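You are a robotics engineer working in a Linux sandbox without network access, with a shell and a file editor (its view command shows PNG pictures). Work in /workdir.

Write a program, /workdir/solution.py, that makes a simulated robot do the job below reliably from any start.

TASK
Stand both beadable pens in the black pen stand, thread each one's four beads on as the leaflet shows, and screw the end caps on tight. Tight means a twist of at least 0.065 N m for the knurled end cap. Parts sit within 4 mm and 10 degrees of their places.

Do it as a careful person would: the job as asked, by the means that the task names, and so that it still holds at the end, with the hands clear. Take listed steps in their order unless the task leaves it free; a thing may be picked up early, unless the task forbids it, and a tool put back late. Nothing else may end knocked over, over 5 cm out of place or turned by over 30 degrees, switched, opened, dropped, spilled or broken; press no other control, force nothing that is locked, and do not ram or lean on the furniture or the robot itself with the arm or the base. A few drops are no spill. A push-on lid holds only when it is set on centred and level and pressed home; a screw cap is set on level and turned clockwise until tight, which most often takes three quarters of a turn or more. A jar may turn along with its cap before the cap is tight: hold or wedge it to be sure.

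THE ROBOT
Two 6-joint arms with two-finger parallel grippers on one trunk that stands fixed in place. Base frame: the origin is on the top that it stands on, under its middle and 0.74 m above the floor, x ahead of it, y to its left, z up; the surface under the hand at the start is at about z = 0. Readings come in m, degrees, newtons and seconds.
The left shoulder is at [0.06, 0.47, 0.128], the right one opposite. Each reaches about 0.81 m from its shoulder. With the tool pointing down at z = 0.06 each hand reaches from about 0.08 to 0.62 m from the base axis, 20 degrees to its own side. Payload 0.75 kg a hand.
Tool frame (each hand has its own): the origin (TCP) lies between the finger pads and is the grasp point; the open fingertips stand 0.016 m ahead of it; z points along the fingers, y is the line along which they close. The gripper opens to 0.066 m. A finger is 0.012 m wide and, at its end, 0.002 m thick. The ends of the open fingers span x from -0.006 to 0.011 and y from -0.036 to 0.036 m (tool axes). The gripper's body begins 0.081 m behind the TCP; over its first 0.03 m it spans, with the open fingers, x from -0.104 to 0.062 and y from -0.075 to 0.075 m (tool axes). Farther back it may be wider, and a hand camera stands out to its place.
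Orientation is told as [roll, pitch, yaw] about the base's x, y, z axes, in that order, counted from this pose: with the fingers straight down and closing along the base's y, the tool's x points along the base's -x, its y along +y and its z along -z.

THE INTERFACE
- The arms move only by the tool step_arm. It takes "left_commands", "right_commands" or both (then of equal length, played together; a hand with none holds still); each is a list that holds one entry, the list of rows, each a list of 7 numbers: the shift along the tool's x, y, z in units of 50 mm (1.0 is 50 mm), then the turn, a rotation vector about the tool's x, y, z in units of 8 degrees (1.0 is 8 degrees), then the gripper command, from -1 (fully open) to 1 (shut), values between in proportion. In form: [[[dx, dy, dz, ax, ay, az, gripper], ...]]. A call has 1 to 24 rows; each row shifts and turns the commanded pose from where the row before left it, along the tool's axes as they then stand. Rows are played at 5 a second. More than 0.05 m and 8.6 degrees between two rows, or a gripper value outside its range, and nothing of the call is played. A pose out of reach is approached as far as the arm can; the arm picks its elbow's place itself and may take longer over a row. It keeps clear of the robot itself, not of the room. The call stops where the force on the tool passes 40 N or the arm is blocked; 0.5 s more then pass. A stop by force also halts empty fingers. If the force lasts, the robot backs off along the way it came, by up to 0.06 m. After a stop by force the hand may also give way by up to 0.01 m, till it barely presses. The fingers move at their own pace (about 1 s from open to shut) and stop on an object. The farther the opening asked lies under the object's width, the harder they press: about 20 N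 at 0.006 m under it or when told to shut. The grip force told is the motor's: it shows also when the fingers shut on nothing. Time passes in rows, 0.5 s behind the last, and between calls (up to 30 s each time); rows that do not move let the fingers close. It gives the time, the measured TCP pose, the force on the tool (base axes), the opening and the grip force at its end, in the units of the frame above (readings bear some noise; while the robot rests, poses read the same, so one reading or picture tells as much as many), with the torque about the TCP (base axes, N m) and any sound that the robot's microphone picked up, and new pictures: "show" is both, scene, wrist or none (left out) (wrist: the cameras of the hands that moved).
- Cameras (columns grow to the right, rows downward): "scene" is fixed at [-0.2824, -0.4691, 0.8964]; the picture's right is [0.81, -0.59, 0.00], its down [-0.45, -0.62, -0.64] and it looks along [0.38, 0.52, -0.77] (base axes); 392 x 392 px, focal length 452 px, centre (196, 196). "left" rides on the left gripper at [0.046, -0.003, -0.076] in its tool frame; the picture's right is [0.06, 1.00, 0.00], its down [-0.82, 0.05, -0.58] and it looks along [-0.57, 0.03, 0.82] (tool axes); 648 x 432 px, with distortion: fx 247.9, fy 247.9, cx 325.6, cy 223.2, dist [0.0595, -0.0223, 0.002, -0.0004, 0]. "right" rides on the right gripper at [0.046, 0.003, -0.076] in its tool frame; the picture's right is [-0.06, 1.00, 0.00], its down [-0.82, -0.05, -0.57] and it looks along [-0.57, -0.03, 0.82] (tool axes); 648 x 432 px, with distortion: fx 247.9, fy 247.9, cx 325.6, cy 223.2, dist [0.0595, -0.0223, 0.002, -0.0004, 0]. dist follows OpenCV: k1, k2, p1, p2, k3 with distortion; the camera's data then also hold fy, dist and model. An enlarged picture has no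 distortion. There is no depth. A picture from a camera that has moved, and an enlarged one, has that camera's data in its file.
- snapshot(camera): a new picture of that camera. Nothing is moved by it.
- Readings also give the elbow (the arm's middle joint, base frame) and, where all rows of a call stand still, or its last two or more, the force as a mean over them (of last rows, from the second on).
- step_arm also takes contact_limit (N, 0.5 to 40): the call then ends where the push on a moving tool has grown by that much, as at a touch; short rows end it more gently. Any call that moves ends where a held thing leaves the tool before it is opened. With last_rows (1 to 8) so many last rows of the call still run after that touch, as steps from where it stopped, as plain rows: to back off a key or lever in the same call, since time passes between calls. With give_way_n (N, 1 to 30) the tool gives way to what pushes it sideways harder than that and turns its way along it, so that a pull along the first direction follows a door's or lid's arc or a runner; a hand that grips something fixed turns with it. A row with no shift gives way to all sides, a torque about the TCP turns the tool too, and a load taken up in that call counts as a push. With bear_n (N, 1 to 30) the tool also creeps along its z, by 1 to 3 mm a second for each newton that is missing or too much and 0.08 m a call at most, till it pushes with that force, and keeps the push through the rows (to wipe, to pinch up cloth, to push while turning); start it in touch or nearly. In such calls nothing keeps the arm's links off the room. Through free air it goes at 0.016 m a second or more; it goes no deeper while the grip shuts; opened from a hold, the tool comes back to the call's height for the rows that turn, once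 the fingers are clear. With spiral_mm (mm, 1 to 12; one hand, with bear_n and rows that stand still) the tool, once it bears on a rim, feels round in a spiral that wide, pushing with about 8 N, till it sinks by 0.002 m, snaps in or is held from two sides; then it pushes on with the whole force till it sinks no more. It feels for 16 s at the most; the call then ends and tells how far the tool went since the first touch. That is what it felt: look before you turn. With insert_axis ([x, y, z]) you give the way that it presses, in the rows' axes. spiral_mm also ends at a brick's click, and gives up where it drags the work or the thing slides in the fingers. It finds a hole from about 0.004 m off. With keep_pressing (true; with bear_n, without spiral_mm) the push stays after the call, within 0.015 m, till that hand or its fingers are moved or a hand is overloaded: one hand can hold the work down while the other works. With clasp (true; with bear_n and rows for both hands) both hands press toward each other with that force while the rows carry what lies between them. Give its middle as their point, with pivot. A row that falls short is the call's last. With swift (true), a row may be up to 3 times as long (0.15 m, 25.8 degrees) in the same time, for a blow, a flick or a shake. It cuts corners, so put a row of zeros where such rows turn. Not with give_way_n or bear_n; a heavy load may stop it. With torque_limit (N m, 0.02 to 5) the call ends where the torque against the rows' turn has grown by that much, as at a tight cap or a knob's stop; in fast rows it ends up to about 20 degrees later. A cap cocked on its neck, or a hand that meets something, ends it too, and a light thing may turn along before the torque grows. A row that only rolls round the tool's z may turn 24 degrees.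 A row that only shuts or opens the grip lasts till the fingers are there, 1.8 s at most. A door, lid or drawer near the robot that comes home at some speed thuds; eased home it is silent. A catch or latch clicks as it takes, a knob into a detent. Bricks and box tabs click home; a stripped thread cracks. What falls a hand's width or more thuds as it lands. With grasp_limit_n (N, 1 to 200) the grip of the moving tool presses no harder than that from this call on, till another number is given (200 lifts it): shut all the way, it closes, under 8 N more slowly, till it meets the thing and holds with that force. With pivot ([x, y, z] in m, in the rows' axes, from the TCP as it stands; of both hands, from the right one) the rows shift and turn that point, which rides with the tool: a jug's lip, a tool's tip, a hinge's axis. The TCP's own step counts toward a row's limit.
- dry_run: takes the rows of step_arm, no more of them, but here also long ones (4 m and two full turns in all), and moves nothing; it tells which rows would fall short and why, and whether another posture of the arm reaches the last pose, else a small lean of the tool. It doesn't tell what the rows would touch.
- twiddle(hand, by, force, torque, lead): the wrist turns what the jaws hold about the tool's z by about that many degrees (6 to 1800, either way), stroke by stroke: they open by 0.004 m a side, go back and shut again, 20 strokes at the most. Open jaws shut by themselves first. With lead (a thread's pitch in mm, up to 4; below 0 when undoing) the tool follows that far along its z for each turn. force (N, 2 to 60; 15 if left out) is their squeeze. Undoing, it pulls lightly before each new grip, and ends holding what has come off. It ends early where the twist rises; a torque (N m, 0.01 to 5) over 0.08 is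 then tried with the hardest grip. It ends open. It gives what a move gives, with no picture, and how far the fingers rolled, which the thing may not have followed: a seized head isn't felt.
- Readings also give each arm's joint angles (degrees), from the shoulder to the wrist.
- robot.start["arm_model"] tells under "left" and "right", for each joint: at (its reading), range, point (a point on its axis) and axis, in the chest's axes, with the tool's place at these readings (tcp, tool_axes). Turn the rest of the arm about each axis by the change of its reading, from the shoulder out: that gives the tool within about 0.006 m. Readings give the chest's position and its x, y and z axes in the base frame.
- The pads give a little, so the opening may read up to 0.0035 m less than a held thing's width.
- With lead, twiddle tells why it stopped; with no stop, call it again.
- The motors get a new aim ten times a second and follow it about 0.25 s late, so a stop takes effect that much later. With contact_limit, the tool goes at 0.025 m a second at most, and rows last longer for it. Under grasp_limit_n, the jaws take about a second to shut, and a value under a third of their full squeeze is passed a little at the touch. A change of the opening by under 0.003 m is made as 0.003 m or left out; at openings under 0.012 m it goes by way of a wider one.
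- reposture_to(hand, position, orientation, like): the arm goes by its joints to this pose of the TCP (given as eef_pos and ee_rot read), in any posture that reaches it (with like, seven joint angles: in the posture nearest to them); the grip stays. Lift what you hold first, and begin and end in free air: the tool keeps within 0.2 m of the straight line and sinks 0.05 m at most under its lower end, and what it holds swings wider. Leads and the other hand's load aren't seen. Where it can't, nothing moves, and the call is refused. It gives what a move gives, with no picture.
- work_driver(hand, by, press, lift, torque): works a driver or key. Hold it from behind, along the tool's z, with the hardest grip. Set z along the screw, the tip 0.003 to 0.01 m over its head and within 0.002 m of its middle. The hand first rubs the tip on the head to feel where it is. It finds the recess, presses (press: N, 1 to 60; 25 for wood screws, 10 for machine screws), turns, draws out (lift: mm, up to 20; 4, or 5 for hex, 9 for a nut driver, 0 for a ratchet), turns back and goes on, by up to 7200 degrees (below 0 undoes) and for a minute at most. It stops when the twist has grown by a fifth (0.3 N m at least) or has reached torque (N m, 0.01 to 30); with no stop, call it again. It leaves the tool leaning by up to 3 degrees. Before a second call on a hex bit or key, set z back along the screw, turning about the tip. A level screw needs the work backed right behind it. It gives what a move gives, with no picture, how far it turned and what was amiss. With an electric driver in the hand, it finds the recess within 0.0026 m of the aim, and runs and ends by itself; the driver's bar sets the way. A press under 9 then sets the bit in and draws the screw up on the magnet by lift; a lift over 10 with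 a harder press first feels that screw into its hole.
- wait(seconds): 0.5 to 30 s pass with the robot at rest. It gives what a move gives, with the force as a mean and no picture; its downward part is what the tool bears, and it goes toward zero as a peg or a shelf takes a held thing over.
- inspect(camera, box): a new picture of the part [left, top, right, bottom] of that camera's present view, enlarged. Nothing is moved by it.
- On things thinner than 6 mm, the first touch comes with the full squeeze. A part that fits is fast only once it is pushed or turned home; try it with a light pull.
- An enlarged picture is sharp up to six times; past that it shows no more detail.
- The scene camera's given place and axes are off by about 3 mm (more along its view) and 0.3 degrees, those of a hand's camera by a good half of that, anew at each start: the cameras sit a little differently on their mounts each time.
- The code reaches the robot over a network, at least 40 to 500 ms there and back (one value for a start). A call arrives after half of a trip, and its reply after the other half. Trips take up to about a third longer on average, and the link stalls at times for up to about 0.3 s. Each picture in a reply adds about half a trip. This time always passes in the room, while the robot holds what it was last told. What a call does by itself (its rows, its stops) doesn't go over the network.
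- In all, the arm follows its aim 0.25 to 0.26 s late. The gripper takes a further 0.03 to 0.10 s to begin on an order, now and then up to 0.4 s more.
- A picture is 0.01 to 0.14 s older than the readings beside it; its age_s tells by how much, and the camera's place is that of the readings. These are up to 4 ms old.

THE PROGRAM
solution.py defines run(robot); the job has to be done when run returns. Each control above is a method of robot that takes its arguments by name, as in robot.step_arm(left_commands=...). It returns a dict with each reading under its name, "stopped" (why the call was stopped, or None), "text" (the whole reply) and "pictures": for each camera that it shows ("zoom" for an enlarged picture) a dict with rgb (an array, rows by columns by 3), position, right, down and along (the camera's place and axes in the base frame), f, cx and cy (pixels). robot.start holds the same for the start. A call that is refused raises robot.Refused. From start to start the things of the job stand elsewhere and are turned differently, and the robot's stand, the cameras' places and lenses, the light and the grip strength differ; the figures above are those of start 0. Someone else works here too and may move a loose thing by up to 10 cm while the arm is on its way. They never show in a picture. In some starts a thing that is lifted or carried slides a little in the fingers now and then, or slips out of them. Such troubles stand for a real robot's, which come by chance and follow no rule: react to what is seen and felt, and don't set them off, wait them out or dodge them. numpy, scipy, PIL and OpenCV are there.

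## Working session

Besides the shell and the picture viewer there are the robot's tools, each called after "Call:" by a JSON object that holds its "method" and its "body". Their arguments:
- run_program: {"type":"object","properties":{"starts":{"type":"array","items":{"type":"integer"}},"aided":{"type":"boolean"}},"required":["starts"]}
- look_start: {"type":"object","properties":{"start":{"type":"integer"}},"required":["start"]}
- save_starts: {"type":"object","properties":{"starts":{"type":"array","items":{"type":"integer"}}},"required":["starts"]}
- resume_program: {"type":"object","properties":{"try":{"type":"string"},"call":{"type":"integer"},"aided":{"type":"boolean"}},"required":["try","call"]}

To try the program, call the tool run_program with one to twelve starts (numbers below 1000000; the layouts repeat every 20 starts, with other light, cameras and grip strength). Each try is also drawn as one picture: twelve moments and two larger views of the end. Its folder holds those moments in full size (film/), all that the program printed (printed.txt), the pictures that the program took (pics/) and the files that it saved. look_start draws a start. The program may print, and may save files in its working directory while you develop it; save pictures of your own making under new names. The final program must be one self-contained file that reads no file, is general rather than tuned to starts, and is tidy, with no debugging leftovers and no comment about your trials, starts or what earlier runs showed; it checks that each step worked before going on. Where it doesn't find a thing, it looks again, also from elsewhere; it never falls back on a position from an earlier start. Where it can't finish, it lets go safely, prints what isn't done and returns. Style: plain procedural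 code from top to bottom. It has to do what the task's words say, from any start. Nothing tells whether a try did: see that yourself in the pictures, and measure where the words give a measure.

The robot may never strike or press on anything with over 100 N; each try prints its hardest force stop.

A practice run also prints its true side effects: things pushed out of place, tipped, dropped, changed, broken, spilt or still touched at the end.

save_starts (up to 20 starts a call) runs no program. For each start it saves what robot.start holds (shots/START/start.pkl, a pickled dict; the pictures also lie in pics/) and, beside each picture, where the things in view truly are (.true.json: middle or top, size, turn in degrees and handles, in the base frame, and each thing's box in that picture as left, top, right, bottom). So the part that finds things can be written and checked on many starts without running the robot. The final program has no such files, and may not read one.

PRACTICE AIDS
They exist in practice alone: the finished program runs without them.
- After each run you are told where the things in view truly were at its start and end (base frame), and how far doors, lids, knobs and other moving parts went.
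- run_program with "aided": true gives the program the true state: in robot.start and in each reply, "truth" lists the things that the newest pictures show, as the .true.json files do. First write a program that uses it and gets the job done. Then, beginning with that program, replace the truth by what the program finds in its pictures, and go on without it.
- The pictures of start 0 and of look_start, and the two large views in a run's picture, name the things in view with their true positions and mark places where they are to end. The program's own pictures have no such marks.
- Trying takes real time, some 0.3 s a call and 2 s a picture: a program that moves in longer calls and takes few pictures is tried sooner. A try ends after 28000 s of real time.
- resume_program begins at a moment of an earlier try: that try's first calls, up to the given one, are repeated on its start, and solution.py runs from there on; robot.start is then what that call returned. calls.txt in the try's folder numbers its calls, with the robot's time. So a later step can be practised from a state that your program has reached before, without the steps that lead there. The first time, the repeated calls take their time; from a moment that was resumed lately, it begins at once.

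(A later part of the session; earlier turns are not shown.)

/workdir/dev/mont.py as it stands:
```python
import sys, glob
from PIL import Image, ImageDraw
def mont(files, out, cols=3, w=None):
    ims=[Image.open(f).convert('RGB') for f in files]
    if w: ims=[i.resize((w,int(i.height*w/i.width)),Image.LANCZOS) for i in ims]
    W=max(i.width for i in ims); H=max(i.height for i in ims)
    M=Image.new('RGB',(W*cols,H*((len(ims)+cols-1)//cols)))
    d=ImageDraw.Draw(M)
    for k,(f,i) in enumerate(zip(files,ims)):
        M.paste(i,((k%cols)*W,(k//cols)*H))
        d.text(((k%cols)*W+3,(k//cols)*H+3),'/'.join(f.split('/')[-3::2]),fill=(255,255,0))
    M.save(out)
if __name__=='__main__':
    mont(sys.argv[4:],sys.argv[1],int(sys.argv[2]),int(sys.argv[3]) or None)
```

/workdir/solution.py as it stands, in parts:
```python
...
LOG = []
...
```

Call:
{"method": "run_program", "body": {"starts": [1], "aided": true}}

```text
start 1: the program ran to its end; ended at 146 s after 92 calls; force stops 0; side effects: none; picture: runs/007_start1/film.png
truly, at the start (base frame, m): black pen stand middle [0.248, -0.017, 0.024], turned 94.0 degrees; pink beadable pen middle [0.258, 0.185, 0.078], turned -90.0 degrees; purple round bead middle [0.156, -0.298, 0.008], turned 25.0 degrees; gold spacer bead middle [0.101, 0.202, 0.004], turned -1.0 degrees; red round bead middle [0.23, 0.237, 0.014], turned -86.0 degrees; teal beadable pen middle [0.258, -0.195, 0.078], turned -90.0 degrees; blue round bead middle [0.185, 0.254, 0.014], turned -121.0 degrees; yellow faceted bead middle [0.141, 0.261, 0.013], turned 75.0 degrees; silver spacer bead middle [0.299, -0.123, 0.004], turned 13.0 degrees; green round bead middle [0.264, -0.257, 0.014], turned 162.0 degrees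; knurled end cap middle [0.159, 0.171, 0.013], turned 10.0 degrees; beaded pens leaflet middle [0.461, -0.016, 0.133], turned -94.0 degrees; bead board middle [0.2, 0.185, 0.025], turned -90.0 degrees; bead board middle [0.2, -0.195, 0.025], turned -90.0 degrees; pink t-shirt middle [0.462, -0.461, 0.026], its own corners (two of the hem, then the upper outer ends) [[0.48, -0.468, 0.001], [0.446, -0.41, 0.001], [0.424, -0.374, 0.005], [0.529, -0.534, 0.001]], the middle of its top edge [0.461, -0.346, 0.001], 24% lying open
truly, at the end (base frame, m): black pen stand middle [0.248, -0.017, 0.024], turned 94.0 degrees; pink beadable pen middle [0.258, 0.185, 0.078], turned -90.0 degrees; purple round bead middle [0.156, -0.298, 0.008], turned 25.0 degrees; gold spacer bead middle [0.101, 0.202, 0.004], turned -1.0 degrees; red round bead middle [0.23, 0.237, 0.014], turned -86.0 degrees; teal beadable pen middle [0.258, -0.195, 0.078], turned -90.0 degrees; blue round bead middle [0.185, 0.254, 0.014], turned -121.0 degrees; yellow faceted bead middle [0.141, 0.261, 0.013], turned 75.0 degrees; silver spacer bead middle [0.299, -0.123, 0.004], turned 13.0 degrees; green round bead middle [0.264, -0.257, 0.014], turned 162.0 degrees; knurled end cap middle [0.159, 0.171, 0.013], turned 10.0 degrees; bead board middle [0.2, 0.185, 0.025], turned -90.0 degrees; beaded pens leaflet middle [0.461, -0.016, 0.133], turned -94.0 degrees; bead board middle [0.2, -0.195, 0.025], turned -90.0 degrees; pink t-shirt middle [0.462, -0.461, 0.026], its own corners (two of the hem, then the upper outer ends) [[0.48, -0.468, 0.001], [0.446, -0.41, 0.001], [0.424, -0.374, 0.005], [0.529, -0.534, 0.001]], the middle of its top edge [0.461, -0.346, 0.001], 24% lying open
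49] [70.6, 25.0, 0.0, 63.1, -0.2, 92.3, 70.3]
wait 11.6 [0.2195, 0.0184, 0.1851] [70.7, 24.9, 0.0, 63.2, -0.2, 92.3, 70.3]
axis 0 [(1, 0.1, -0.0, 0.8), (2, 0.1, -0.0, 0.8), (3, 0.2, 0.5, 1.3), (4, 0.5, 0.7, 1.7), (5, 0.6, 0.8, 1.7), (6, 2.8, 0.9, 0.8), (7, 4.0, 0.4, 1.2), (8, 4.5, 0.4, 1.6), (7, 4.7, 0.9, 1.7), (6, 4.8, 0.9, 1.7), (5, 4.8, 0.9, 1.7), (4, 5.0, 1.6, 1.4), (3, 5.1, 1.8, 1.2), (2, 4.8, 2.2, 1.1), (1, 4.7, 2.2, 0.9), (0, 2.7, 2.6, 0.8), (-1, 1.4, 2.9, 0.0), (-2, 0.7, 3.0, -0.2), (-3, -0.4, 3.3, -0.4), (-4, -0.5, 3.2, -0.6), (-3, -0.6, 3.2, -0.8), (-2, -0.7, 3.1, -0.9), (-1, -0.9, 3.0, -1.1), (0, -0.9, 3.0, -1.2)]
axis 1 [(1, -0.1, -0.1, -0.1), (2, -0.1, -0.1, -0.2), (3, -0.2, -0.5, -0.2), (4, 0.3, 1.0, 1.9), (5, 0.3, 1.1, 1.8), (6, 0.7, 2.5, 1.6), (7, 1.2, 4.2, 1.4), (8, 1.5, 5.1, 2.1), (7, 1.6, 5.3, 2.1), (6, 1.5, 5.9, 1.8), (5, 1.7, 5.7, 1.0), (4, 1.5, 4.7, -0.8), (3, 1.5, 4.7, -0.9), (2, 0.9, 3.4, -4.1), (1, 0.7, 3.1, -4.8), (0, 0.6, 1.7, -5.4), (-1, 0.1, 0.5, -4.3), (-2, -0.1, -0.1, -4.7), (-3, -0.2, -0.3, -4.2), (-4, -0.4, -1.5, -3.9), (-3, -0.6, -2.0, -4.3), (-2, -0.6, -2.5, -4.3), (-1, -0.6, -2.5, -4.3), (0, -0.7, -2.8, -3.5)]
axis 2 [(1, 0.1, 0.7, 2.1), (2, -0.1, 0.3, 2.7), (3, 0.2, 0.5, 4.6), (4, 0.2, 0.4, 4.7), (5, 0.2, 0.6, 6.8), (6, 0.1, 0.3, 6.9), (7, 0.4, 0.8, 8.0), (8, 0.4, 0.5, 8.0), (7, 0.4, 0.6, 8.1), (6, 0.5, 0.6, 8.1), (5, 0.6, 1.1, 8.1), (4, 0.8, 1.5, 8.1), (3, 0.9, 2.3, 8.0), (2, 0.9, 2.6, 7.8), (1, 1.3, 3.1, 6.8), (0, 1.3, 3.2, 6.4), (-1, 1.4, 3.1, 5.0), (-2, 1.1, 3.4, 3.3), (-3, 1.1, 3.0, 1.1), (-4, 1.1, 2.9, 0.9), (-3, 1.0, 2.8, 0.7), (-2, 0.9, 2.4, 0.5), (-1, 0.8, 2.0, 0.4), (0, 0.5, 1.0, 0.5)]
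dither 69.8 [0.2195, 0.0202, 0.1883] [0.2, -0.3, -0.1]
away 71.2 [0.2171, 0.0248, 0.1909] [0.2, -0.3, 0.0]
   wait 72.7 [0.2177, 0.0243, 0.1912] [0.1, -0.3, 0.0]
   wait 77.2 [0.2182, 0.0238, 0.1916] [-0.1, -0.4, 0.0]
   wait 92.8 [0.2193, 0.0227, 0.1915] [-0.2, -0.4, 0.0]
dither 96.5 [0.2196, 0.0208, 0.1878] [0.0, -0.3, -0.1]
away 97.9 [0.2196, 0.0192, 0.1849] [0.5, -0.2, 0.2]
   wait 99.5 [0.2196, 0.0197, 0.1842] [0.5, -0.2, 0.2]
   wait 104.0 [0.2195, 0.0202, 0.1844] [0.5, -0.2, 0.2]
   wait 119.5 [0.219, 0.021, 0.1857] [0.4, -0.2, 0.1]
dither 123.3 [0.2196, 0.021, 0.1865] [0.3, -0.2, -0.1]
away 124.7 [0.2166, 0.0252, 0.1903] [0.2, -0.3, 0.0]
   wait 126.2 [0.2173, 0.0243, 0.1906] [0.1, -0.3, 0.0]
   wait 130.8 [0.2176, 0.0239, 0.191] [0.0, -0.4, 0.0]
   wait 146.3 [0.2186, 0.0227, 0.1912] [-0.2, -0.4, 0.0]
64.61019802093506
```

```bash
cd /workdir && cat > dev/kin.py <<'EOF'
import numpy as np
from scipy.spatial.transform import Rotation as Rot
R0 = np.diag([-1.0, 1.0, -1.0])
def rot_of(rpy): return Rot.from_euler('xyz', rpy, degrees=True).as_matrix() @ R0
IDX=[0,1,3,4,5,6]
def make_arm(start,h):
    m=start['arm_model'][h]
    ch=np.array([0,0,0.128])
    ax=np.array(m['axis'])[IDX]; ax/=np.linalg.norm(ax,axis=1)[:,None]
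    U,_,V=np.linalg.svd(np.array(m['tool_axes']).T)
    return dict(at=np.radians(np.array(m['at'])[IDX]),pt=np.array(m['point'])[IDX]+ch,ax=ax,tcp=np.array(m['tcp'])+ch,R=U@V,rng=np.radians(np.array(m['range'])[IDX]))
def fk(A,q,jac=False):
    R=np.eye(3);t=np.zeros(3);axs=[];pts=[]
    for i in range(6):
        axs.append(R@A['ax'][i]);pts.append(R@A['pt'][i]+t)
        Ri=Rot.from_rotvec(A['ax'][i]*(q[i]-A['at'][i])).as_matrix()
        t=t+R@(A['pt'][i]-Ri@A['pt'][i]);R=R@Ri
    p=R@A['tcp']+t
    if jac:
        axs=np.array(axs);pts=np.array(pts)
        return p,R@A['R'],np.vstack([np.cross(axs,p-pts).T,axs.T])
    return p,R@A['R']
def ik(A,p,R,q):
    q=np.array(q,float)
    for _ in range(30):
        p0,Ra,J=fk(A,q,True)
        e=np.r_[p-p0,Rot.from_matrix(R@Ra.T).as_rotvec()]
        if np.abs(e).max()<1e-7:break
        q+=np.clip(np.linalg.solve(J.T@J+1e-7*np.eye(6),J.T@e),-.3,.3)
    return q
EOF
python3 - <<'EOF'
import sys,pickle; sys.path.insert(0,'dev')
from kin import *
np.set_printoptions(precision=2,suppress=True,linewidth=200)
for run in ['006','007']:
    L=pickle.load(open(f'runs/{run}_start1/log.pkl','rb'))
    A=make_arm(L[0][1],'left')
    E=[]
    for tag,r in L:
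        if 'left_eef_pos' not in r: continue
        q=np.radians(np.array(r['left_joint angles'])[IDX])
        p,R=fk(A,q)
        E.append(np.r_[(p-r['left_eef_pos'])*1000,np.degrees(Rot.from_matrix(R@rot_of(r['left_ee_rot']).T).as_rotvec())])
    print(np.abs(E).max(0),np.std(E,0))
print(L[0][1]['arm_model']['left'])
# commanded
rs=[r for t,r in L[1:] if 'left_eef_pos' in r]
q0=np.radians(np.array(rs[0]['left_joint angles'])[IDX])
pc=np.array([0.22,0.02,0.19]);Rc=rot_of([0,0,0])
k=5
for ax in range(3):
    print('axis',ax)
    for d in [1]*8+[-1]*12+[1]*4:
        pc=pc+Rc[:,ax]*d/1000
        r=rs[k];k+=1
        qc=ik(A,pc,Rc,q0); qm=ik(A,np.array(r['left_eef_pos']),rot_of(r['left_ee_rot']),q0)
        if ax<2: print(r['clock'],np.degrees(qc-q0),np.degrees(qm-q0),np.degrees(qc-qm))
EOF
```

```text
[0.44 0.35 0.52 0.13 0.08 0.11] [0.25 0.17 0.29 0.06 0.03 0.06]
[0.57 0.57 0.71 0.15 0.1  0.06] [0.25 0.18 0.28 0.06 0.05 0.05]
{'at': [55.11, 35.14, 0.0, 37.78, 0.12, 108.49, 54.6], 'range': [[-175.0, 175.0], [-104.0, 70.0], [0.0, 0.0], [2.0, 178.0], [-175.0, 175.0], [-105.0, 126.0], [-175.0, 175.0]], 'point': [[0.06, 0.47, -0.048], [0.06, 0.47, 0.0], [0.06, 0.47, 0.0], [0.1866, 0.2884, 0.2111], [0.296, 0.1316, 0.2698], [0.3507, 0.0532, 0.2992], [0.349, 0.0552, 0.1945]], 'axis': [[0.0, 0.0, -1.0], [0.8202, 0.5721, 0.0], [0.0, 0.0, 0.0], [0.8202, 0.5721, 0.0], [-0.5468, 0.784, -0.2937], [0.8205, 0.5716, -0.0019], [0.0156, -0.0191, 0.9997]], 'slides': [False, False, False, False, False, False, False], 'tcp': [0.3476, 0.057, 0.0995], 'tool_axes': [[-0.9999, 0.0086, 0.015], [0.0089, 0.9998, 0.0189], [-0.0148, 0.0191, -0.9997]]}
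axis 0
12.3 [-0.07 -0.93  0.41  0.15  0.14  0.39] [ 0.04 -0.31  0.5  -0.08 -0.23  0.19] [-0.11 -0.62 -0.09  0.23  0.37  0.19]
13.1 [ 0.04 -1.01  0.53  0.15  0.1   0.5 ] [ 0.04 -0.31  0.5  -0.08 -0.23  0.19] [-0.   -0.7   0.03  0.23  0.33  0.31]
13.8 [ 0.16 -1.09  0.66  0.15  0.05  0.61] [ 0.05 -0.36  0.67 -0.11 -0.26  0.4 ] [ 0.11 -0.74 -0.01  0.26  0.31  0.22]
14.6 [ 0.27 -1.17  0.78  0.15  0.01  0.73] [ 0.07 -0.43  0.86 -0.11 -0.38  0.42] [ 0.2  -0.74 -0.08  0.26  0.38  0.3 ]
15.3 [ 0.38 -1.25  0.9   0.15 -0.04  0.84] [ 0.08 -0.46  0.91 -0.11 -0.39  0.43] [ 0.3  -0.79 -0.    0.26  0.35  0.41]
16.1 [ 0.5  -1.32  1.03  0.15 -0.09  0.95] [ 0.31 -0.72  1.16 -0.08 -0.47  0.66] [ 0.18 -0.6  -0.13  0.23  0.39  0.29]
16.9 [ 0.61 -1.4   1.15  0.15 -0.13  1.07] [ 0.48 -0.63  1.08 -0.11 -0.4   0.83] [ 0.13 -0.77  0.06  0.26  0.27  0.24]
17.6 [ 0.72 -1.47  1.27  0.15 -0.17  1.18] [ 0.54 -0.67  1.22 -0.11 -0.5   0.89] [ 0.19 -0.81  0.04  0.26  0.33  0.29]
18.4 [ 0.61 -1.4   1.15  0.15 -0.13  1.07] [ 0.53 -0.87  1.57 -0.08 -0.73  0.88] [ 0.08 -0.53 -0.42  0.22  0.6   0.19]
19.1 [ 0.5  -1.32  1.03  0.15 -0.09  0.95] [ 0.54 -0.88  1.58 -0.08 -0.74  0.89] [-0.04 -0.45 -0.55  0.22  0.65  0.06]
19.9 [ 0.38 -1.25  0.9   0.15 -0.04  0.84] [ 0.54 -0.88  1.58 -0.08 -0.74  0.89] [-0.16 -0.37 -0.68  0.22  0.7  -0.05]
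20.6 [ 0.27 -1.17  0.78  0.15  0.01  0.73] [ 0.56 -0.89  1.55 -0.14 -0.5   0.91] [-0.29 -0.28 -0.76  0.29  0.51 -0.18]
21.4 [ 0.16 -1.09  0.66  0.15  0.05  0.61] [ 0.56 -0.94  1.59 -0.14 -0.49  0.92] [-0.41 -0.15 -0.93  0.29  0.54 -0.3 ]
22.2 [ 0.04 -1.01  0.53  0.15  0.1   0.5 ] [ 0.49 -0.9   1.51 -0.08 -0.33  0.74] [-0.45 -0.11 -0.98  0.23  0.42 -0.24]
22.9 [-0.07 -0.93  0.41  0.15  0.14  0.39] [ 0.52 -0.92  1.5  -0.17 -0.33  0.87] [-0.59 -0.01 -1.09  0.32  0.47 -0.48]
23.7 [-0.18 -0.86  0.28  0.15  0.19  0.27] [ 0.26 -0.94  1.5  -0.14 -0.41  0.61] [-0.45  0.08 -1.22  0.29  0.61 -0.34]
24.4 [-0.3  -0.78  0.15  0.15  0.24  0.16] [ 0.1  -0.9   1.29 -0.14 -0.24  0.45] [-0.4   0.12 -1.13  0.29  0.48 -0.29]
25.2 [-0.41 -0.7   0.03  0.15  0.29  0.05] [ 0.   -0.94  1.32 -0.11 -0.32  0.35] [-0.41  0.25 -1.29  0.26  0.61 -0.31]
25.9 [-0.52 -0.61 -0.1   0.15  0.34 -0.06] [-0.13 -0.92  1.24 -0.11 -0.27  0.22] [-0.39  0.31 -1.35  0.26  0.61 -0.28]
26.7 [-0.64 -0.53 -0.23  0.15  0.38 -0.18] [-0.14 -0.89  1.16 -0.11 -0.21  0.21] [-0.5   0.36 -1.39  0.26  0.6  -0.39]
27.4 [-0.52 -0.61 -0.1   0.15  0.34 -0.06] [-0.16 -0.96  1.23 -0.08 -0.31  0.19] [-0.36  0.34 -1.33  0.23  0.64 -0.25]
28.2 [-0.41 -0.7   0.03  0.15  0.29  0.05] [-0.17 -0.93  1.16 -0.08 -0.27  0.18] [-0.24  0.23 -1.13  0.23  0.56 -0.13]
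29.0 [-0.3  -0.78  0.15  0.15  0.24  0.16] [-0.15 -0.91  1.1  -0.17 -0.26  0.2 ] [-0.15  0.14 -0.95  0.32  0.5  -0.04]
29.7 [-0.18 -0.86  0.28  0.15  0.19  0.27] [-0.15 -0.91  1.08 -0.17 -0.24  0.2 ] [-0.03  0.06 -0.8   0.32  0.43  0.08]
axis 1
30.5 [-0.22 -1.08  0.64  0.15  0.06  0.23] [-0.16 -0.88  1.01 -0.17 -0.2   0.19] [-0.07 -0.2  -0.38  0.32  0.26  0.04]
31.2 [-0.27 -1.3   0.99  0.15 -0.07  0.19] [-0.16 -0.88  0.99 -0.17 -0.18  0.19] [-0.11 -0.42 -0.    0.32  0.11  0.  ]
32.0 [-0.31 -1.52  1.34  0.15 -0.2   0.15] [-0.18 -0.94  1.08 -0.11 -0.41  0.17] [-0.12 -0.58  0.26  0.26  0.21 -0.02]
32.7 [-0.35 -1.74  1.69  0.15 -0.33  0.11] [-0.2  -1.14  1.81 -0.08 -0.71  0.16] [-0.15 -0.6  -0.12  0.23  0.38 -0.04]
33.5 [-0.39 -1.96  2.03  0.15 -0.46  0.07] [-0.2  -1.16  1.82 -0.08 -0.7   0.15] [-0.19 -0.8   0.21  0.23  0.24 -0.08]
34.2 [-0.43 -2.18  2.38  0.15 -0.58  0.03] [-0.17 -1.53  2.36 -0.17 -0.91  0.18] [-0.26 -0.65  0.02  0.32  0.33 -0.15]
35.0 [-0.47 -2.4   2.72  0.15 -0.71 -0.01] [-0.18 -1.93  2.97 -0.17 -1.11  0.17] [-0.29 -0.46 -0.25  0.32  0.4  -0.18]
35.8 [-0.51 -2.61  3.06  0.15 -0.83 -0.05] [-0.19 -2.15  3.44 -0.17 -1.37  0.17] [-0.32 -0.46 -0.39  0.32  0.54 -0.22]
36.5 [-0.47 -2.4   2.72  0.15 -0.71 -0.01] [-0.21 -2.1   3.36 -0.11 -1.21  0.14] [-0.26 -0.3  -0.65  0.26  0.5  -0.16]
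37.3 [-0.43 -2.18  2.38  0.15 -0.58  0.03] [-0.23 -2.15  3.38 -0.15 -1.08  0.12] [-0.2  -0.03 -1.    0.3   0.5  -0.09]
38.0 [-0.39 -1.96  2.03  0.15 -0.46  0.07] [-0.21 -2.19  3.3  -0.11 -1.05  0.14] [-0.17  0.23 -1.26  0.26  0.6  -0.07]
38.8 [-0.35 -1.74  1.69  0.15 -0.33  0.11] [-0.18 -2.13  2.86 -0.14 -0.89  0.17] [-0.16  0.39 -1.17  0.29  0.56 -0.06]
39.5 [-0.31 -1.52  1.34  0.15 -0.2   0.15] [-0.18 -2.13  2.84 -0.14 -0.87  0.17] [-0.12  0.61 -1.5   0.29  0.67 -0.01]
40.3 [-0.27 -1.3   0.99  0.15 -0.07  0.19] [-0.22 -2.11  2.2  -0.1  -0.66  0.23] [-0.05  0.81 -1.21  0.25  0.59 -0.04]
41.1 [-0.22 -1.08  0.64  0.15  0.06  0.23] [-0.19 -2.05  1.97 -0.19 -0.53  0.26] [-0.04  0.97 -1.33  0.34  0.59 -0.02]
41.8 [-0.18 -0.86  0.28  0.15  0.19  0.27] [-0.14 -1.73  1.35 -0.19 -0.23  0.3 ] [-0.04  0.88 -1.07  0.34  0.42 -0.03]
42.6 [-0.14 -0.63 -0.08  0.15  0.32  0.31] [-0.19 -1.41  1.05 -0.1  -0.22  0.26] [ 0.05  0.78 -1.12  0.25  0.54  0.06]
43.3 [-0.1  -0.41 -0.44  0.15  0.46  0.35] [-0.19 -1.26  0.73 -0.1  -0.05  0.16] [ 0.08  0.85 -1.17  0.25  0.51  0.2 ]
44.1 [-0.06 -0.18 -0.8   0.15  0.6   0.39] [-0.18 -1.13  0.63 -0.13  0.02  0.17] [ 0.11  0.95 -1.43  0.28  0.57  0.23]
44.8 [-0.02  0.05 -1.17  0.15  0.73  0.43] [-0.15 -0.85  0.24 -0.13  0.13  0.29] [ 0.13  0.9  -1.4   0.28  0.6   0.14]
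45.6 [-0.06 -0.18 -0.8   0.15  0.6   0.39] [-0.17 -0.8   0.07 -0.1   0.15  0.28] [ 0.1   0.62 -0.87  0.25  0.45  0.12]
46.4 [-0.1  -0.41 -0.44  0.15  0.46  0.35] [-0.12 -0.79  0.06 -0.16  0.02  0.32] [ 0.02  0.38 -0.5   0.31  0.44  0.03]
47.1 [-0.14 -0.63 -0.08  0.15  0.32  0.31] [-0.12 -0.79  0.06 -0.16  0.02  0.32] [-0.02  0.16 -0.14  0.31  0.3  -0.01]
47.9 [-0.18 -0.86  0.28  0.15  0.19  0.27] [-0.12 -0.72  0.11 -0.16 -0.09  0.32] [-0.06 -0.13  0.17  0.31  0.28 -0.05]
axis 2
```

```bash
cd /workdir && cat > dev/base1.py <<'EOF'
import numpy as np, time, pickle, json, os, cv2
from scipy.spatial.transform import Rotation as Rot
np.set_printoptions(precision=2, suppress=True, linewidth=200)
R0 = np.diag([-1.0, 1.0, -1.0])
IDX = [0, 1, 3, 4, 5, 6]
def rot_of(rpy): return Rot.from_euler('xyz', rpy, degrees=True).as_matrix() @ R0
def rpy_of(R): return Rot.from_matrix(R @ R0).as_euler('xyz', degrees=True)
def rv(v): return Rot.from_rotvec(v).as_matrix()
def logR(R): return Rot.from_matrix(R).as_rotvec()
S = {}; LOG = []; ARM = {}
def make_arm(start, h):
    m = start['arm_model'][h]
    ch = np.array([0, 0, 0.128])
    ax = np.array(m['axis'])[IDX]; ax /= np.linalg.norm(ax, axis=1)[:, None]
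    U, _, V = np.linalg.svd(np.array(m['tool_axes']).T)
    return dict(at=np.radians(np.array(m['at'])[IDX]), pt=np.array(m['point'])[IDX] + ch, ax=ax, tcp=np.array(m['tcp']) + ch, R=U @ V, rng=np.radians(np.array(m['range'])[IDX]))
def fk(A, q, jac=False):
    R = np.eye(3); t = np.zeros(3); axs = []; pts = []
    for i in range(6):
        axs.append(R @ A['ax'][i]); pts.append(R @ A['pt'][i] + t)
        Ri = rv(A['ax'][i] * (q[i] - A['at'][i]))
        t = t + R @ (A['pt'][i] - Ri @ A['pt'][i]); R = R @ Ri
    p = R @ A['tcp'] + t
    if jac:
        axs = np.array(axs); pts = np.array(pts)
        return p, R @ A['R'], np.vstack([np.cross(axs, p - pts).T, axs.T])
    return p, R @ A['R']
def ik(A, p, R, q):
    q = np.array(q, float)
    for _ in range(40):
        p0, Ra, J = fk(A, q, True)
        e = np.r_[p - p0, logR(R @ Ra.T)]
        if np.abs(e).max() < 1e-7: break
        q += np.clip(np.linalg.solve(J.T @ J + 1e-7 * np.eye(6), J.T @ e), -.3, .3)
    return q
def note(r, tag=''):
    if 'left_eef_pos' in r: S['r'] = r
    LOG.append((tag, dict(r), {h: ARM[h]['cmd'] for h in ARM}))
    return r
def pose(h):
    r = S['r']
    return np.array(r[h + '_eef_pos']), rot_of(r[h + '_ee_rot'])
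def joints(h):
    return ik(ARM[h], *pose(h), np.radians(np.array(S['r'][h + '_joint angles'])[IDX]))
def begin(robot):
    S['r'] = robot.start
    for h in ('left', 'right'):
        ARM[h] = make_arm(robot.start, h); ARM[h]['cmd'] = pose(h); ARM[h]['g'] = -1.0
    note(robot.start)
def play(robot, h, poses, tag='', **kw):
    A = ARM[h]; rows = []
    p0, Ra = A['cmd']
    for p, R in poses:
        rows.append([float(x) for x in np.r_[Ra.T @ (p - p0) / 0.05, np.degrees(logR(Ra.T @ R)) / 8, A['g']]])
        p0, Ra = p, R
    A['cmd'] = (p0, Ra)
    show = kw.pop('show', None)
    for i in range(0, len(rows), 24):
        a = {h + '_commands': [rows[i:i + 24]]}
        if show and i + 24 >= len(rows): a['show'] = show
        r = note(robot.step_arm(**a, **kw), tag)
        if r['stopped']: print('STOPPED', r['stopped']); break
    return r
def line(a, b, step=0.04, turn=7.5):
    w = logR(a[1].T @ b[1])
    n = max(1, int(np.ceil(np.linalg.norm(b[0] - a[0]) / step)), int(np.ceil(np.degrees(np.linalg.norm(w)) / turn)))
    return [(a[0] + (b[0] - a[0]) * k / n, a[1] @ rv(w * k / n)) for k in range(1, n + 1)]
def go(robot, h, p, R, hold=0, step=0.04, tag='go', **kw):
    b = (np.array(p, float), R)
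    return play(robot, h, line(ARM[h]['cmd'], b, step) + [b] * hold, tag, **kw)
def grip(robot, h, w, **kw):
    ARM[h]['g'] = float(np.clip(1 - 2 * w / 0.066, -1, 1))
    return play(robot, h, [ARM[h]['cmd']], 'grip', **kw)
def dump():
    pickle.dump(LOG, open('log.pkl', 'wb'))
def project(c, P):
    P = np.atleast_2d(P) - c['position']
    X = np.stack([P @ c['right'], P @ c['down'], P @ c['along']], 1)
    K = np.array([[c['f'], 0, c['cx']], [0, c.get('fy', c['f']), c['cy']], [0, 0, 1.0]])
    uv, _ = cv2.projectPoints(X, np.zeros(3), np.zeros(3), K, np.array(c.get('dist', np.zeros(5)), float))
    return uv.reshape(-1, 2)
def zoom_at(robot, h, uv, w):
    hh = w * 2 / 3
    l = int(np.clip(uv[0] - w / 2, 0, 648 - w)); t = int(np.clip(uv[1] - hh / 2, 0, 432 - hh))
    return note(robot.inspect(camera=h, box=[l, t, int(l + w), int(t + hh)]), 'zoom')
EOF
cat dev/base1.py > solution.py && cat >> solution.py <<'EOF'
def run(robot):
    begin(robot)
    t0 = time.time()
    rng = np.random.default_rng(0)
    h = 'left'; A = ARM[h]
    P = np.array([0.22, 0.04, 0.18]); R = rot_of([0, 0, -60])
    go(robot, h, P, R, hold=3)
    db = np.radians([0.33, 0.8, -0.7, 0.3, 0.2, 0.3])
    variants = {
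      'd2_8': [s * (-1) ** k for k, s in enumerate(np.linspace(1.8, 0.6, 7))] + [0],
      'd2_12': [s * (-1) ** k for k, s in enumerate(np.linspace(2.2, 0.6, 11))] + [0],
      'd4_12': [x for k, s in enumerate(np.linspace(1.5, 0.7, 6)) for x in [s * (-1) ** k] * 2][:-1] + [0],
      'one': [-2, -2, 0, 1, 1, 0],
      'pulse': None}
    for name, seq in variants.items():
        E = []
        for trial in range(10):
            tgt = P + rng.uniform(-0.003, 0.003, 3)
            q = ik(A, tgt, R, joints(h))
            if seq is None:
                bias = np.radians([-0.1, 0.1, -0.6, 0.25, 0.45, 0])
                s = np.sign(q - joints(h)) * np.abs(db)
                play(robot, h, [fk(A, q + bias + s * k) for k in (1, 1, 0)], name)
            else:
                play(robot, h, [fk(A, q + db * s) for s in seq], name)
            E.append(np.r_[R.T @ (pose(h)[0] - tgt) * 1000, np.degrees(joints(h) - q)])
        print(name, 'mean', np.mean(E, 0), '\n   std', np.std(E, 0))
    print(time.time() - t0)
    for h, sy in (('left', 1), ('right', -1)):
        if h == 'right':
            go(robot, 'left', [0.25, 0.42, 0.25], rot_of([0, 0, 0]))
        for p, rpy in (([0.22, 0.12, 0.22], [0, 0, 0]), ([0.2, 0.12, 0.22], [0, 0, -60]), ([0.2, 0.1, 0.22], [0, 0, -120]), ([0.2, 0.1, 0.22], [0, -20, -70]),
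                       ([0.2, 0.05, 0.20], [0, -30, -70]), ([0.2, 0.05, 0.20], [0, 0, -70]), ([0.14, 0.2, 0.2], [0, 15, -60]), ([0.12, 0.28, 0.1], [0, 0, -60]), ([0.12, 0.28, 0.08], [0, -30, -50]),
                       ([0.14, 0.24, 0.08], [0, 0, 0]), ([0.14, 0.24, 0.08], [20, 0, 0]), ([0.14, 0.24, 0.08], [-20, 0, 0]), ([0.14, 0.14, 0.1], [0, 0, 30]), ([0.14, 0.14, 0.12], [0, 0, -40]), ([0.22, 0.2, 0.24], [0, 15, 0])):
            go(robot, h, np.array(p) * [1, sy, 1], rot_of(np.array(rpy) * [sy, 1, sy]), hold=3, show='wrist', tag='cal')
    h = 'right'
    go(robot, h, [0.25, -0.42, 0.2], rot_of([0, 10, 0]))
    for w in (0.066, 0.045, 0.03, 0.018, 0.008, 0.0):
        grip(robot, h, w); r = note(robot.snapshot(camera=h), 'fingers'); note(robot.inspect(camera=h, box=[216, 110, 432, 254]), 'fz'); print(w, S['r']['right_grip_width'])
    print(time.time() - t0)
    dump()
EOF
```

```text
(no output)
```

Call:
{"method": "run_program", "body": {"starts": [1,21], "aided": true}}

```text
start 1: the program ran to its end; ended at 194 s after 101 calls; force stops 0; side effects: none; picture: runs/008_start1/film.png
truly, at the start (base frame, m): black pen stand middle [0.248, -0.017, 0.024], turned 94.0 degrees; pink beadable pen middle [0.258, 0.185, 0.078], turned -90.0 degrees; purple round bead middle [0.156, -0.298, 0.008], turned 25.0 degrees; gold spacer bead middle [0.101, 0.202, 0.004], turned -1.0 degrees; red round bead middle [0.23, 0.237, 0.014], turned -86.0 degrees; teal beadable pen middle [0.258, -0.195, 0.078], turned -90.0 degrees; blue round bead middle [0.185, 0.254, 0.014], turned -121.0 degrees; yellow faceted bead middle [0.141, 0.261, 0.013], turned 75.0 degrees; silver spacer bead middle [0.299, -0.123, 0.004], turned 13.0 degrees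; green round bead middle [0.264, -0.257, 0.014], turned 162.0 degrees; knurled end cap middle [0.159, 0.171, 0.013], turned 10.0 degrees; beaded pens leaflet middle [0.461, -0.016, 0.133], turned -94.0 degrees; bead board middle [0.2, 0.185, 0.025], turned -90.0 degrees; bead board middle [0.2, -0.195, 0.025], turned -90.0 degrees; pink t-shirt middle [0.462, -0.461, 0.026], its own corners (two of the hem, then the upper outer ends) [[0.48, -0.468, 0.001], [0.446, -0.41, 0.001], [0.424, -0.374, 0.005], [0.529, -0.534, 0.001]], the middle of its top edge [0.461, -0.346, 0.001], 24% lying open
truly, at the end (base frame, m): black pen stand middle [0.248, -0.017, 0.024], turned 94.0 degrees; pink beadable pen middle [0.258, 0.185, 0.078], turned -90.0 degrees; purple round bead middle [0.156, -0.298, 0.008], turned 25.0 degrees; gold spacer bead middle [0.101, 0.202, 0.004], turned -1.0 degrees; red round bead middle [0.23, 0.237, 0.014], turned -86.0 degrees; teal beadable pen middle [0.259, -0.166, 0.078], turned -84.0 degrees; blue round bead middle [0.185, 0.254, 0.014], turned -121.0 degrees; yellow faceted bead middle [0.141, 0.261, 0.013], turned 75.0 degrees; silver spacer bead middle [0.299, -0.123, 0.004], turned 13.0 degrees; green round bead middle [0.27, -0.23, 0.014], turned 167.0 degrees; knurled end cap middle [0.159, 0.171, 0.013], turned 10.0 degrees; pink t-shirt middle [0.462, -0.461, 0.026], its own corners (two of the hem, then the upper outer ends) [[0.48, -0.468, 0.001], [0.446, -0.41, 0.001], [0.424, -0.374, 0.005], [0.529, -0.534, 0.001]], the middle of its top edge [0.461, -0.346, 0.001], 24% lying open; bead board middle [0.201, -0.173, 0.025], turned -84.0 degrees; bead board middle [0.2, 0.185, 0.025], turned -90.0 degrees; beaded pens leaflet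 middle [0.461, -0.016, 0.133], turned -94.0 degrees
d2_8 mean [ 0.17 -0.41  3.85  0.19  0.28  0.31 -0.32 -0.23  0.07] 
   std [0.81 0.49 1.15 0.07 0.19 0.19 0.09 0.12 0.07]
d2_12 mean [ 1.91 -0.44  2.61  0.29 -0.01  0.51 -0.45 -0.02  0.12] 
   std [0.9  0.52 0.76 0.08 0.12 0.19 0.06 0.13 0.12]
d4_12 mean [ 1.71 -0.62  2.66  0.34 -0.05  0.58 -0.53 -0.17  0.31] 
   std [0.77 0.47 0.59 0.07 0.12 0.22 0.07 0.18 0.16]
one mean [ 1.74 -1.28  1.55  0.35 -0.07  0.41 -0.36 -0.02  0.28] 
   std [0.66 0.72 0.46 0.07 0.12 0.23 0.12 0.1  0.19]
pulse mean [ 0.67 -1.88 -0.29  0.27  0.15 -0.29 -0.06  0.44  0.24] 
   std [1.04 1.19 0.7  0.16 0.19 0.29 0.03 0.13 0.12]
55.70072269439697
STOPPED stopped in row 4 (right hand): the arm was blocked (upper arm on something outside); the commanded pose is now the measured one
0.066 0.0659
0.045 0.0451
0.03 0.0301
0.018 0.0179
0.008 0.008
0.0 0.0
125.58609342575073

start 21: the program ran to its end; ended at 205 s after 101 calls; force stops 0; side effects: none; picture: runs/008_start21/film.png
truly, at the start (base frame, m): black pen stand middle [0.248, -0.017, 0.024], turned 94.0 degrees; pink beadable pen middle [0.258, 0.185, 0.078], turned -90.0 degrees; purple round bead middle [0.156, -0.298, 0.008], turned 25.0 degrees; white faceted bead middle [0.097, -0.284, 0.008], turned -39.0 degrees; red round bead middle [0.23, 0.237, 0.014], turned -86.0 degrees; teal beadable pen middle [0.258, -0.195, 0.078], turned -90.0 degrees; silver spacer bead middle [0.299, -0.123, 0.004], turned 13.0 degrees; green round bead middle [0.264, -0.257, 0.014], turned 162.0 degrees; knurled end cap middle [0.112, -0.223, 0.013], turned 89.0 degrees; beaded pens leaflet middle [0.461, -0.016, 0.133], turned -94.0 degrees; bead board middle [0.2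, 0.185, 0.025], turned -90.0 degrees; bead board middle [0.2, -0.195, 0.025], turned -90.0 degrees; pink t-shirt middle [0.462, -0.461, 0.026], its own corners (two of the hem, then the upper outer ends) [[0.48, -0.468, 0.001], [0.446, -0.41, 0.001], [0.424, -0.374, 0.005], [0.529, -0.534, 0.001]], the middle of its top edge [0.462, -0.346, 0.001], 24% lying open
truly, at the end (base frame, m): black pen stand middle [0.248, -0.017, 0.024], turned 94.0 degrees; pink beadable pen middle [0.258, 0.185, 0.078], turned -90.0 degrees; purple round bead middle [0.156, -0.298, 0.008], turned 25.0 degrees; gold spacer bead middle [0.101, 0.202, 0.004], turned -1.0 degrees; white faceted bead middle [0.097, -0.284, 0.008], turned -39.0 degrees; red round bead middle [0.23, 0.237, 0.014], turned -86.0 degrees; teal beadable pen middle [0.259, -0.166, 0.078], turned -85.0 degrees; blue round bead middle [0.185, 0.254, 0.014], turned -121.0 degrees; yellow faceted bead middle [0.141, 0.261, 0.013], turned 75.0 degrees; silver spacer bead middle [0.299, -0.123, 0.004], turned 13.0 degrees; green round bead middle [0.27, -0.232, 0.014], turned 166.0 degrees; knurled end cap middle [0.159, 0.171, 0.013], turned 10.0 degrees; knurled end cap middle [0.116, -0.211, 0.013], turned 95.0 degrees; pink t-shirt middle [0.462, -0.461, 0.026], its own corners (two of the hem, then the upper outer ends) [[0.48, -0.468, 0.001], [0.446, -0.41, 0.001], [0.424, -0.374, 0.005], [0.529, -0.534, 0.001]], the middle of its top edge [0.462, -0.346, 0.001], 24% lying open; bead board middle [0.201, -0.172, 0.025], turned -85.0 degrees; bead board middle [0.2, 0.185, 0.025], turned -90.0 degrees
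d2_8 mean [ 0.65 -0.5   2.31  0.13  0.07  0.33 -0.12 -0.17 -0.07] 
   std [1.   0.73 1.04 0.09 0.19 0.2  0.06 0.13 0.14]
d2_12 mean [ 1.04 -0.85  1.85  0.22 -0.06  0.44 -0.21 -0.23 -0.05] 
   std [0.71 0.37 0.86 0.05 0.11 0.16 0.1  0.16 0.07]
d4_12 mean [ 1.27 -1.07  1.25  0.27 -0.06  0.33 -0.26 -0.05  0.1 ] 
   std [0.51 0.81 0.64 0.09 0.17 0.19 0.11 0.12 0.15]
one mean [ 1.2  -1.68  0.88  0.32  0.02  0.14 -0.2   0.12  0.13] 
   std [0.66 0.62 0.36 0.07 0.13 0.22 0.05 0.12 0.12]
pulse mean [ 0.96 -1.02 -0.79  0.16  0.01 -0.16 -0.04  0.39  0.21] 
   std [0.87 1.   0.97 0.1  0.13 0.24 0.13 0.24 0.11]
56.62857794761658
STOPPED stopped in row 4 (right hand): the arm was blocked (upper arm on something outside); the commanded pose is now the measured one
0.066 0.0659
0.045 0.045
0.03 0.0301
0.018 0.0179
0.008 0.008
0.0 0.0
132.78557705879211
```

```bash
ls /workdir/runs
```

```text
002_start1
003_start1
004_start1
005_start1
006_start1
007_start1
008_start1
008_start21
```

```bash
cd /workdir && python3 - <<'EOF'
import pickle
L=pickle.load(open('runs/008_start1/log.pkl','rb'))
for i,(t,r,c) in enumerate(L):
    if t=='cal' and r['stopped']: print(i,r['right_eef_pos'],r['right_ee_rot'],r['right_joint angles'],r['right_force'])
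    if t=='cal' and 'right' in r['pictures']: print(i,r['right_eef_pos'],r['right_ee_rot'],r['right_joint angles'],r['right_force'])
EOF
R=runs/008_start1/pics; ls $R | grep png | tr '\n' ' '; python3 dev/mont.py tmp/a.png 5 324 $(ls $R/*left.png | tail -15) $(ls $R/*right.png | head -16 | tail -15)
```

```text
68 [0.2197, -0.124, 0.2192] [-0.7, -0.2, 0.1] [65.5, 4.5, 0.0, 86.2, -0.4, 89.8, 65.3] [-1.1, -2.1, -0.6]
69 [0.2035, -0.1188, 0.2161] [-0.6, 0.3, 59.4] [68.1, 4.1, 0.0, 87.2, -0.6, 89.1, 8.6] [0.9, 3.2, 1.8]
70 [0.202, -0.1023, 0.2181] [0.1, 0.9, 119.3] [69.2, 7.1, 0.0, 83.0, -0.7, 90.5, -50.1] [-1.0, -1.6, -1.2]
71 [0.2025, -0.0995, 0.216] [-0.5, -19.5, 70.2] [69.0, -5.3, 0.0, 100.7, -0.1, 65.1, -1.1] [1.5, 2.0, 0.7]
72 [0.2024, -0.0512, 0.2024] [-0.7, -30.1, 70.4] [71.9, -2.3, 0.0, 102.9, -2.0, 49.4, 2.6] [0.3, 0.3, 1.0]
73 [0.2014, -0.0525, 0.1978] [-0.7, 0.3, 69.7] [71.6, 16.4, 0.0, 73.8, -0.7, 90.1, 1.8] [-0.2, -2.5, -2.1]
74 [0.1404, -0.1981, 0.1982] [-0.9, 15.0, 60.3] [72.0, -4.2, 0.0, 102.0, 2.2, 97.1, 11.5] [0.9, 1.7, -0.2]
75 [0.1216, -0.2777, 0.1001] [-0.6, 0.0, 60.3] [72.8, -24.4, 0.0, 139.3, -0.6, 65.3, 12.7] [0.5, 1.4, 0.0]
76 [0.1226, -0.2818, 0.0903] [-0.9, -9.3, 55.2] [75.7, -30.7, 0.0, 146.2, -4.9, 56.3, 23.0] [-0.1, -1.3, -0.2]
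76 [0.1226, -0.2818, 0.0903] [-0.9, -9.3, 55.2] [75.7, -30.7, 0.0, 146.2, -4.9, 56.3, 23.0] [-0.1, -1.3, -0.2]
77 [0.1363, -0.2422, 0.0777] [-16.4, 12.3, 4.4] [68.6, -0.4, 0.0, 123.5, 3.6, 77.1, 60.9] [-0.8, -0.7, -0.2]
78 [0.1405, -0.2414, 0.08] [-36.5, 11.6, 2.8] [72.9, 11.7, 0.0, 113.3, -2.8, 92.9, 67.1] [-0.5, -5.1, 5.3]
79 [0.1376, -0.2383, 0.0781] [3.2, 12.0, 4.0] [61.8, -11.2, 0.0, 133.6, 13.5, 62.0, 51.3] [0.3, 1.1, 0.7]
80 [0.1303, -0.1399, 0.0687] [-20.6, 2.3, -24.8] [74.7, 16.3, 0.0, 102.3, 5.6, 81.4, 97.3] [-0.3, -2.1, -0.4]
81 [0.1321, -0.1343, 0.0832] [-5.4, 20.4, 44.2] [74.7, 16.3, 0.0, 99.2, 5.5, 84.9, 28.1] [-0.4, -0.6, -1.2]
82 [0.2388, -0.1486, 0.1997] [-18.0, 26.8, -0.3] [55.3, 21.6, 0.0, 71.5, 11.6, 116.9, 53.7] [-2.7, -2.3, -0.8]
000_left.png 000_right.png 000_scene.png 070_left.png 072_left.png 073_left.png 074_left.png 076_left.png 077_left.png 078_left.png 079_left.png 081_left.png 082_left.png 083_left.png 084_left.png 086_left.png 087_left.png 088_left.png 091_right.png 092_right.png 093_right.png 095_right.png 096_right.png 097_right.png 098_right.png 100_right.png 101_right.png 102_right.png 103_right.png 104_right.png 106_right.png 107_right.png 108_right.png 112_right.png 113_zoom.png 115_right.png 116_zoom.png 118_right.png 119_zoom.png 121_right.png 122_zoom.png 124_right.png 125_zoom.png 127_right.png 128_zoom.png 
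```

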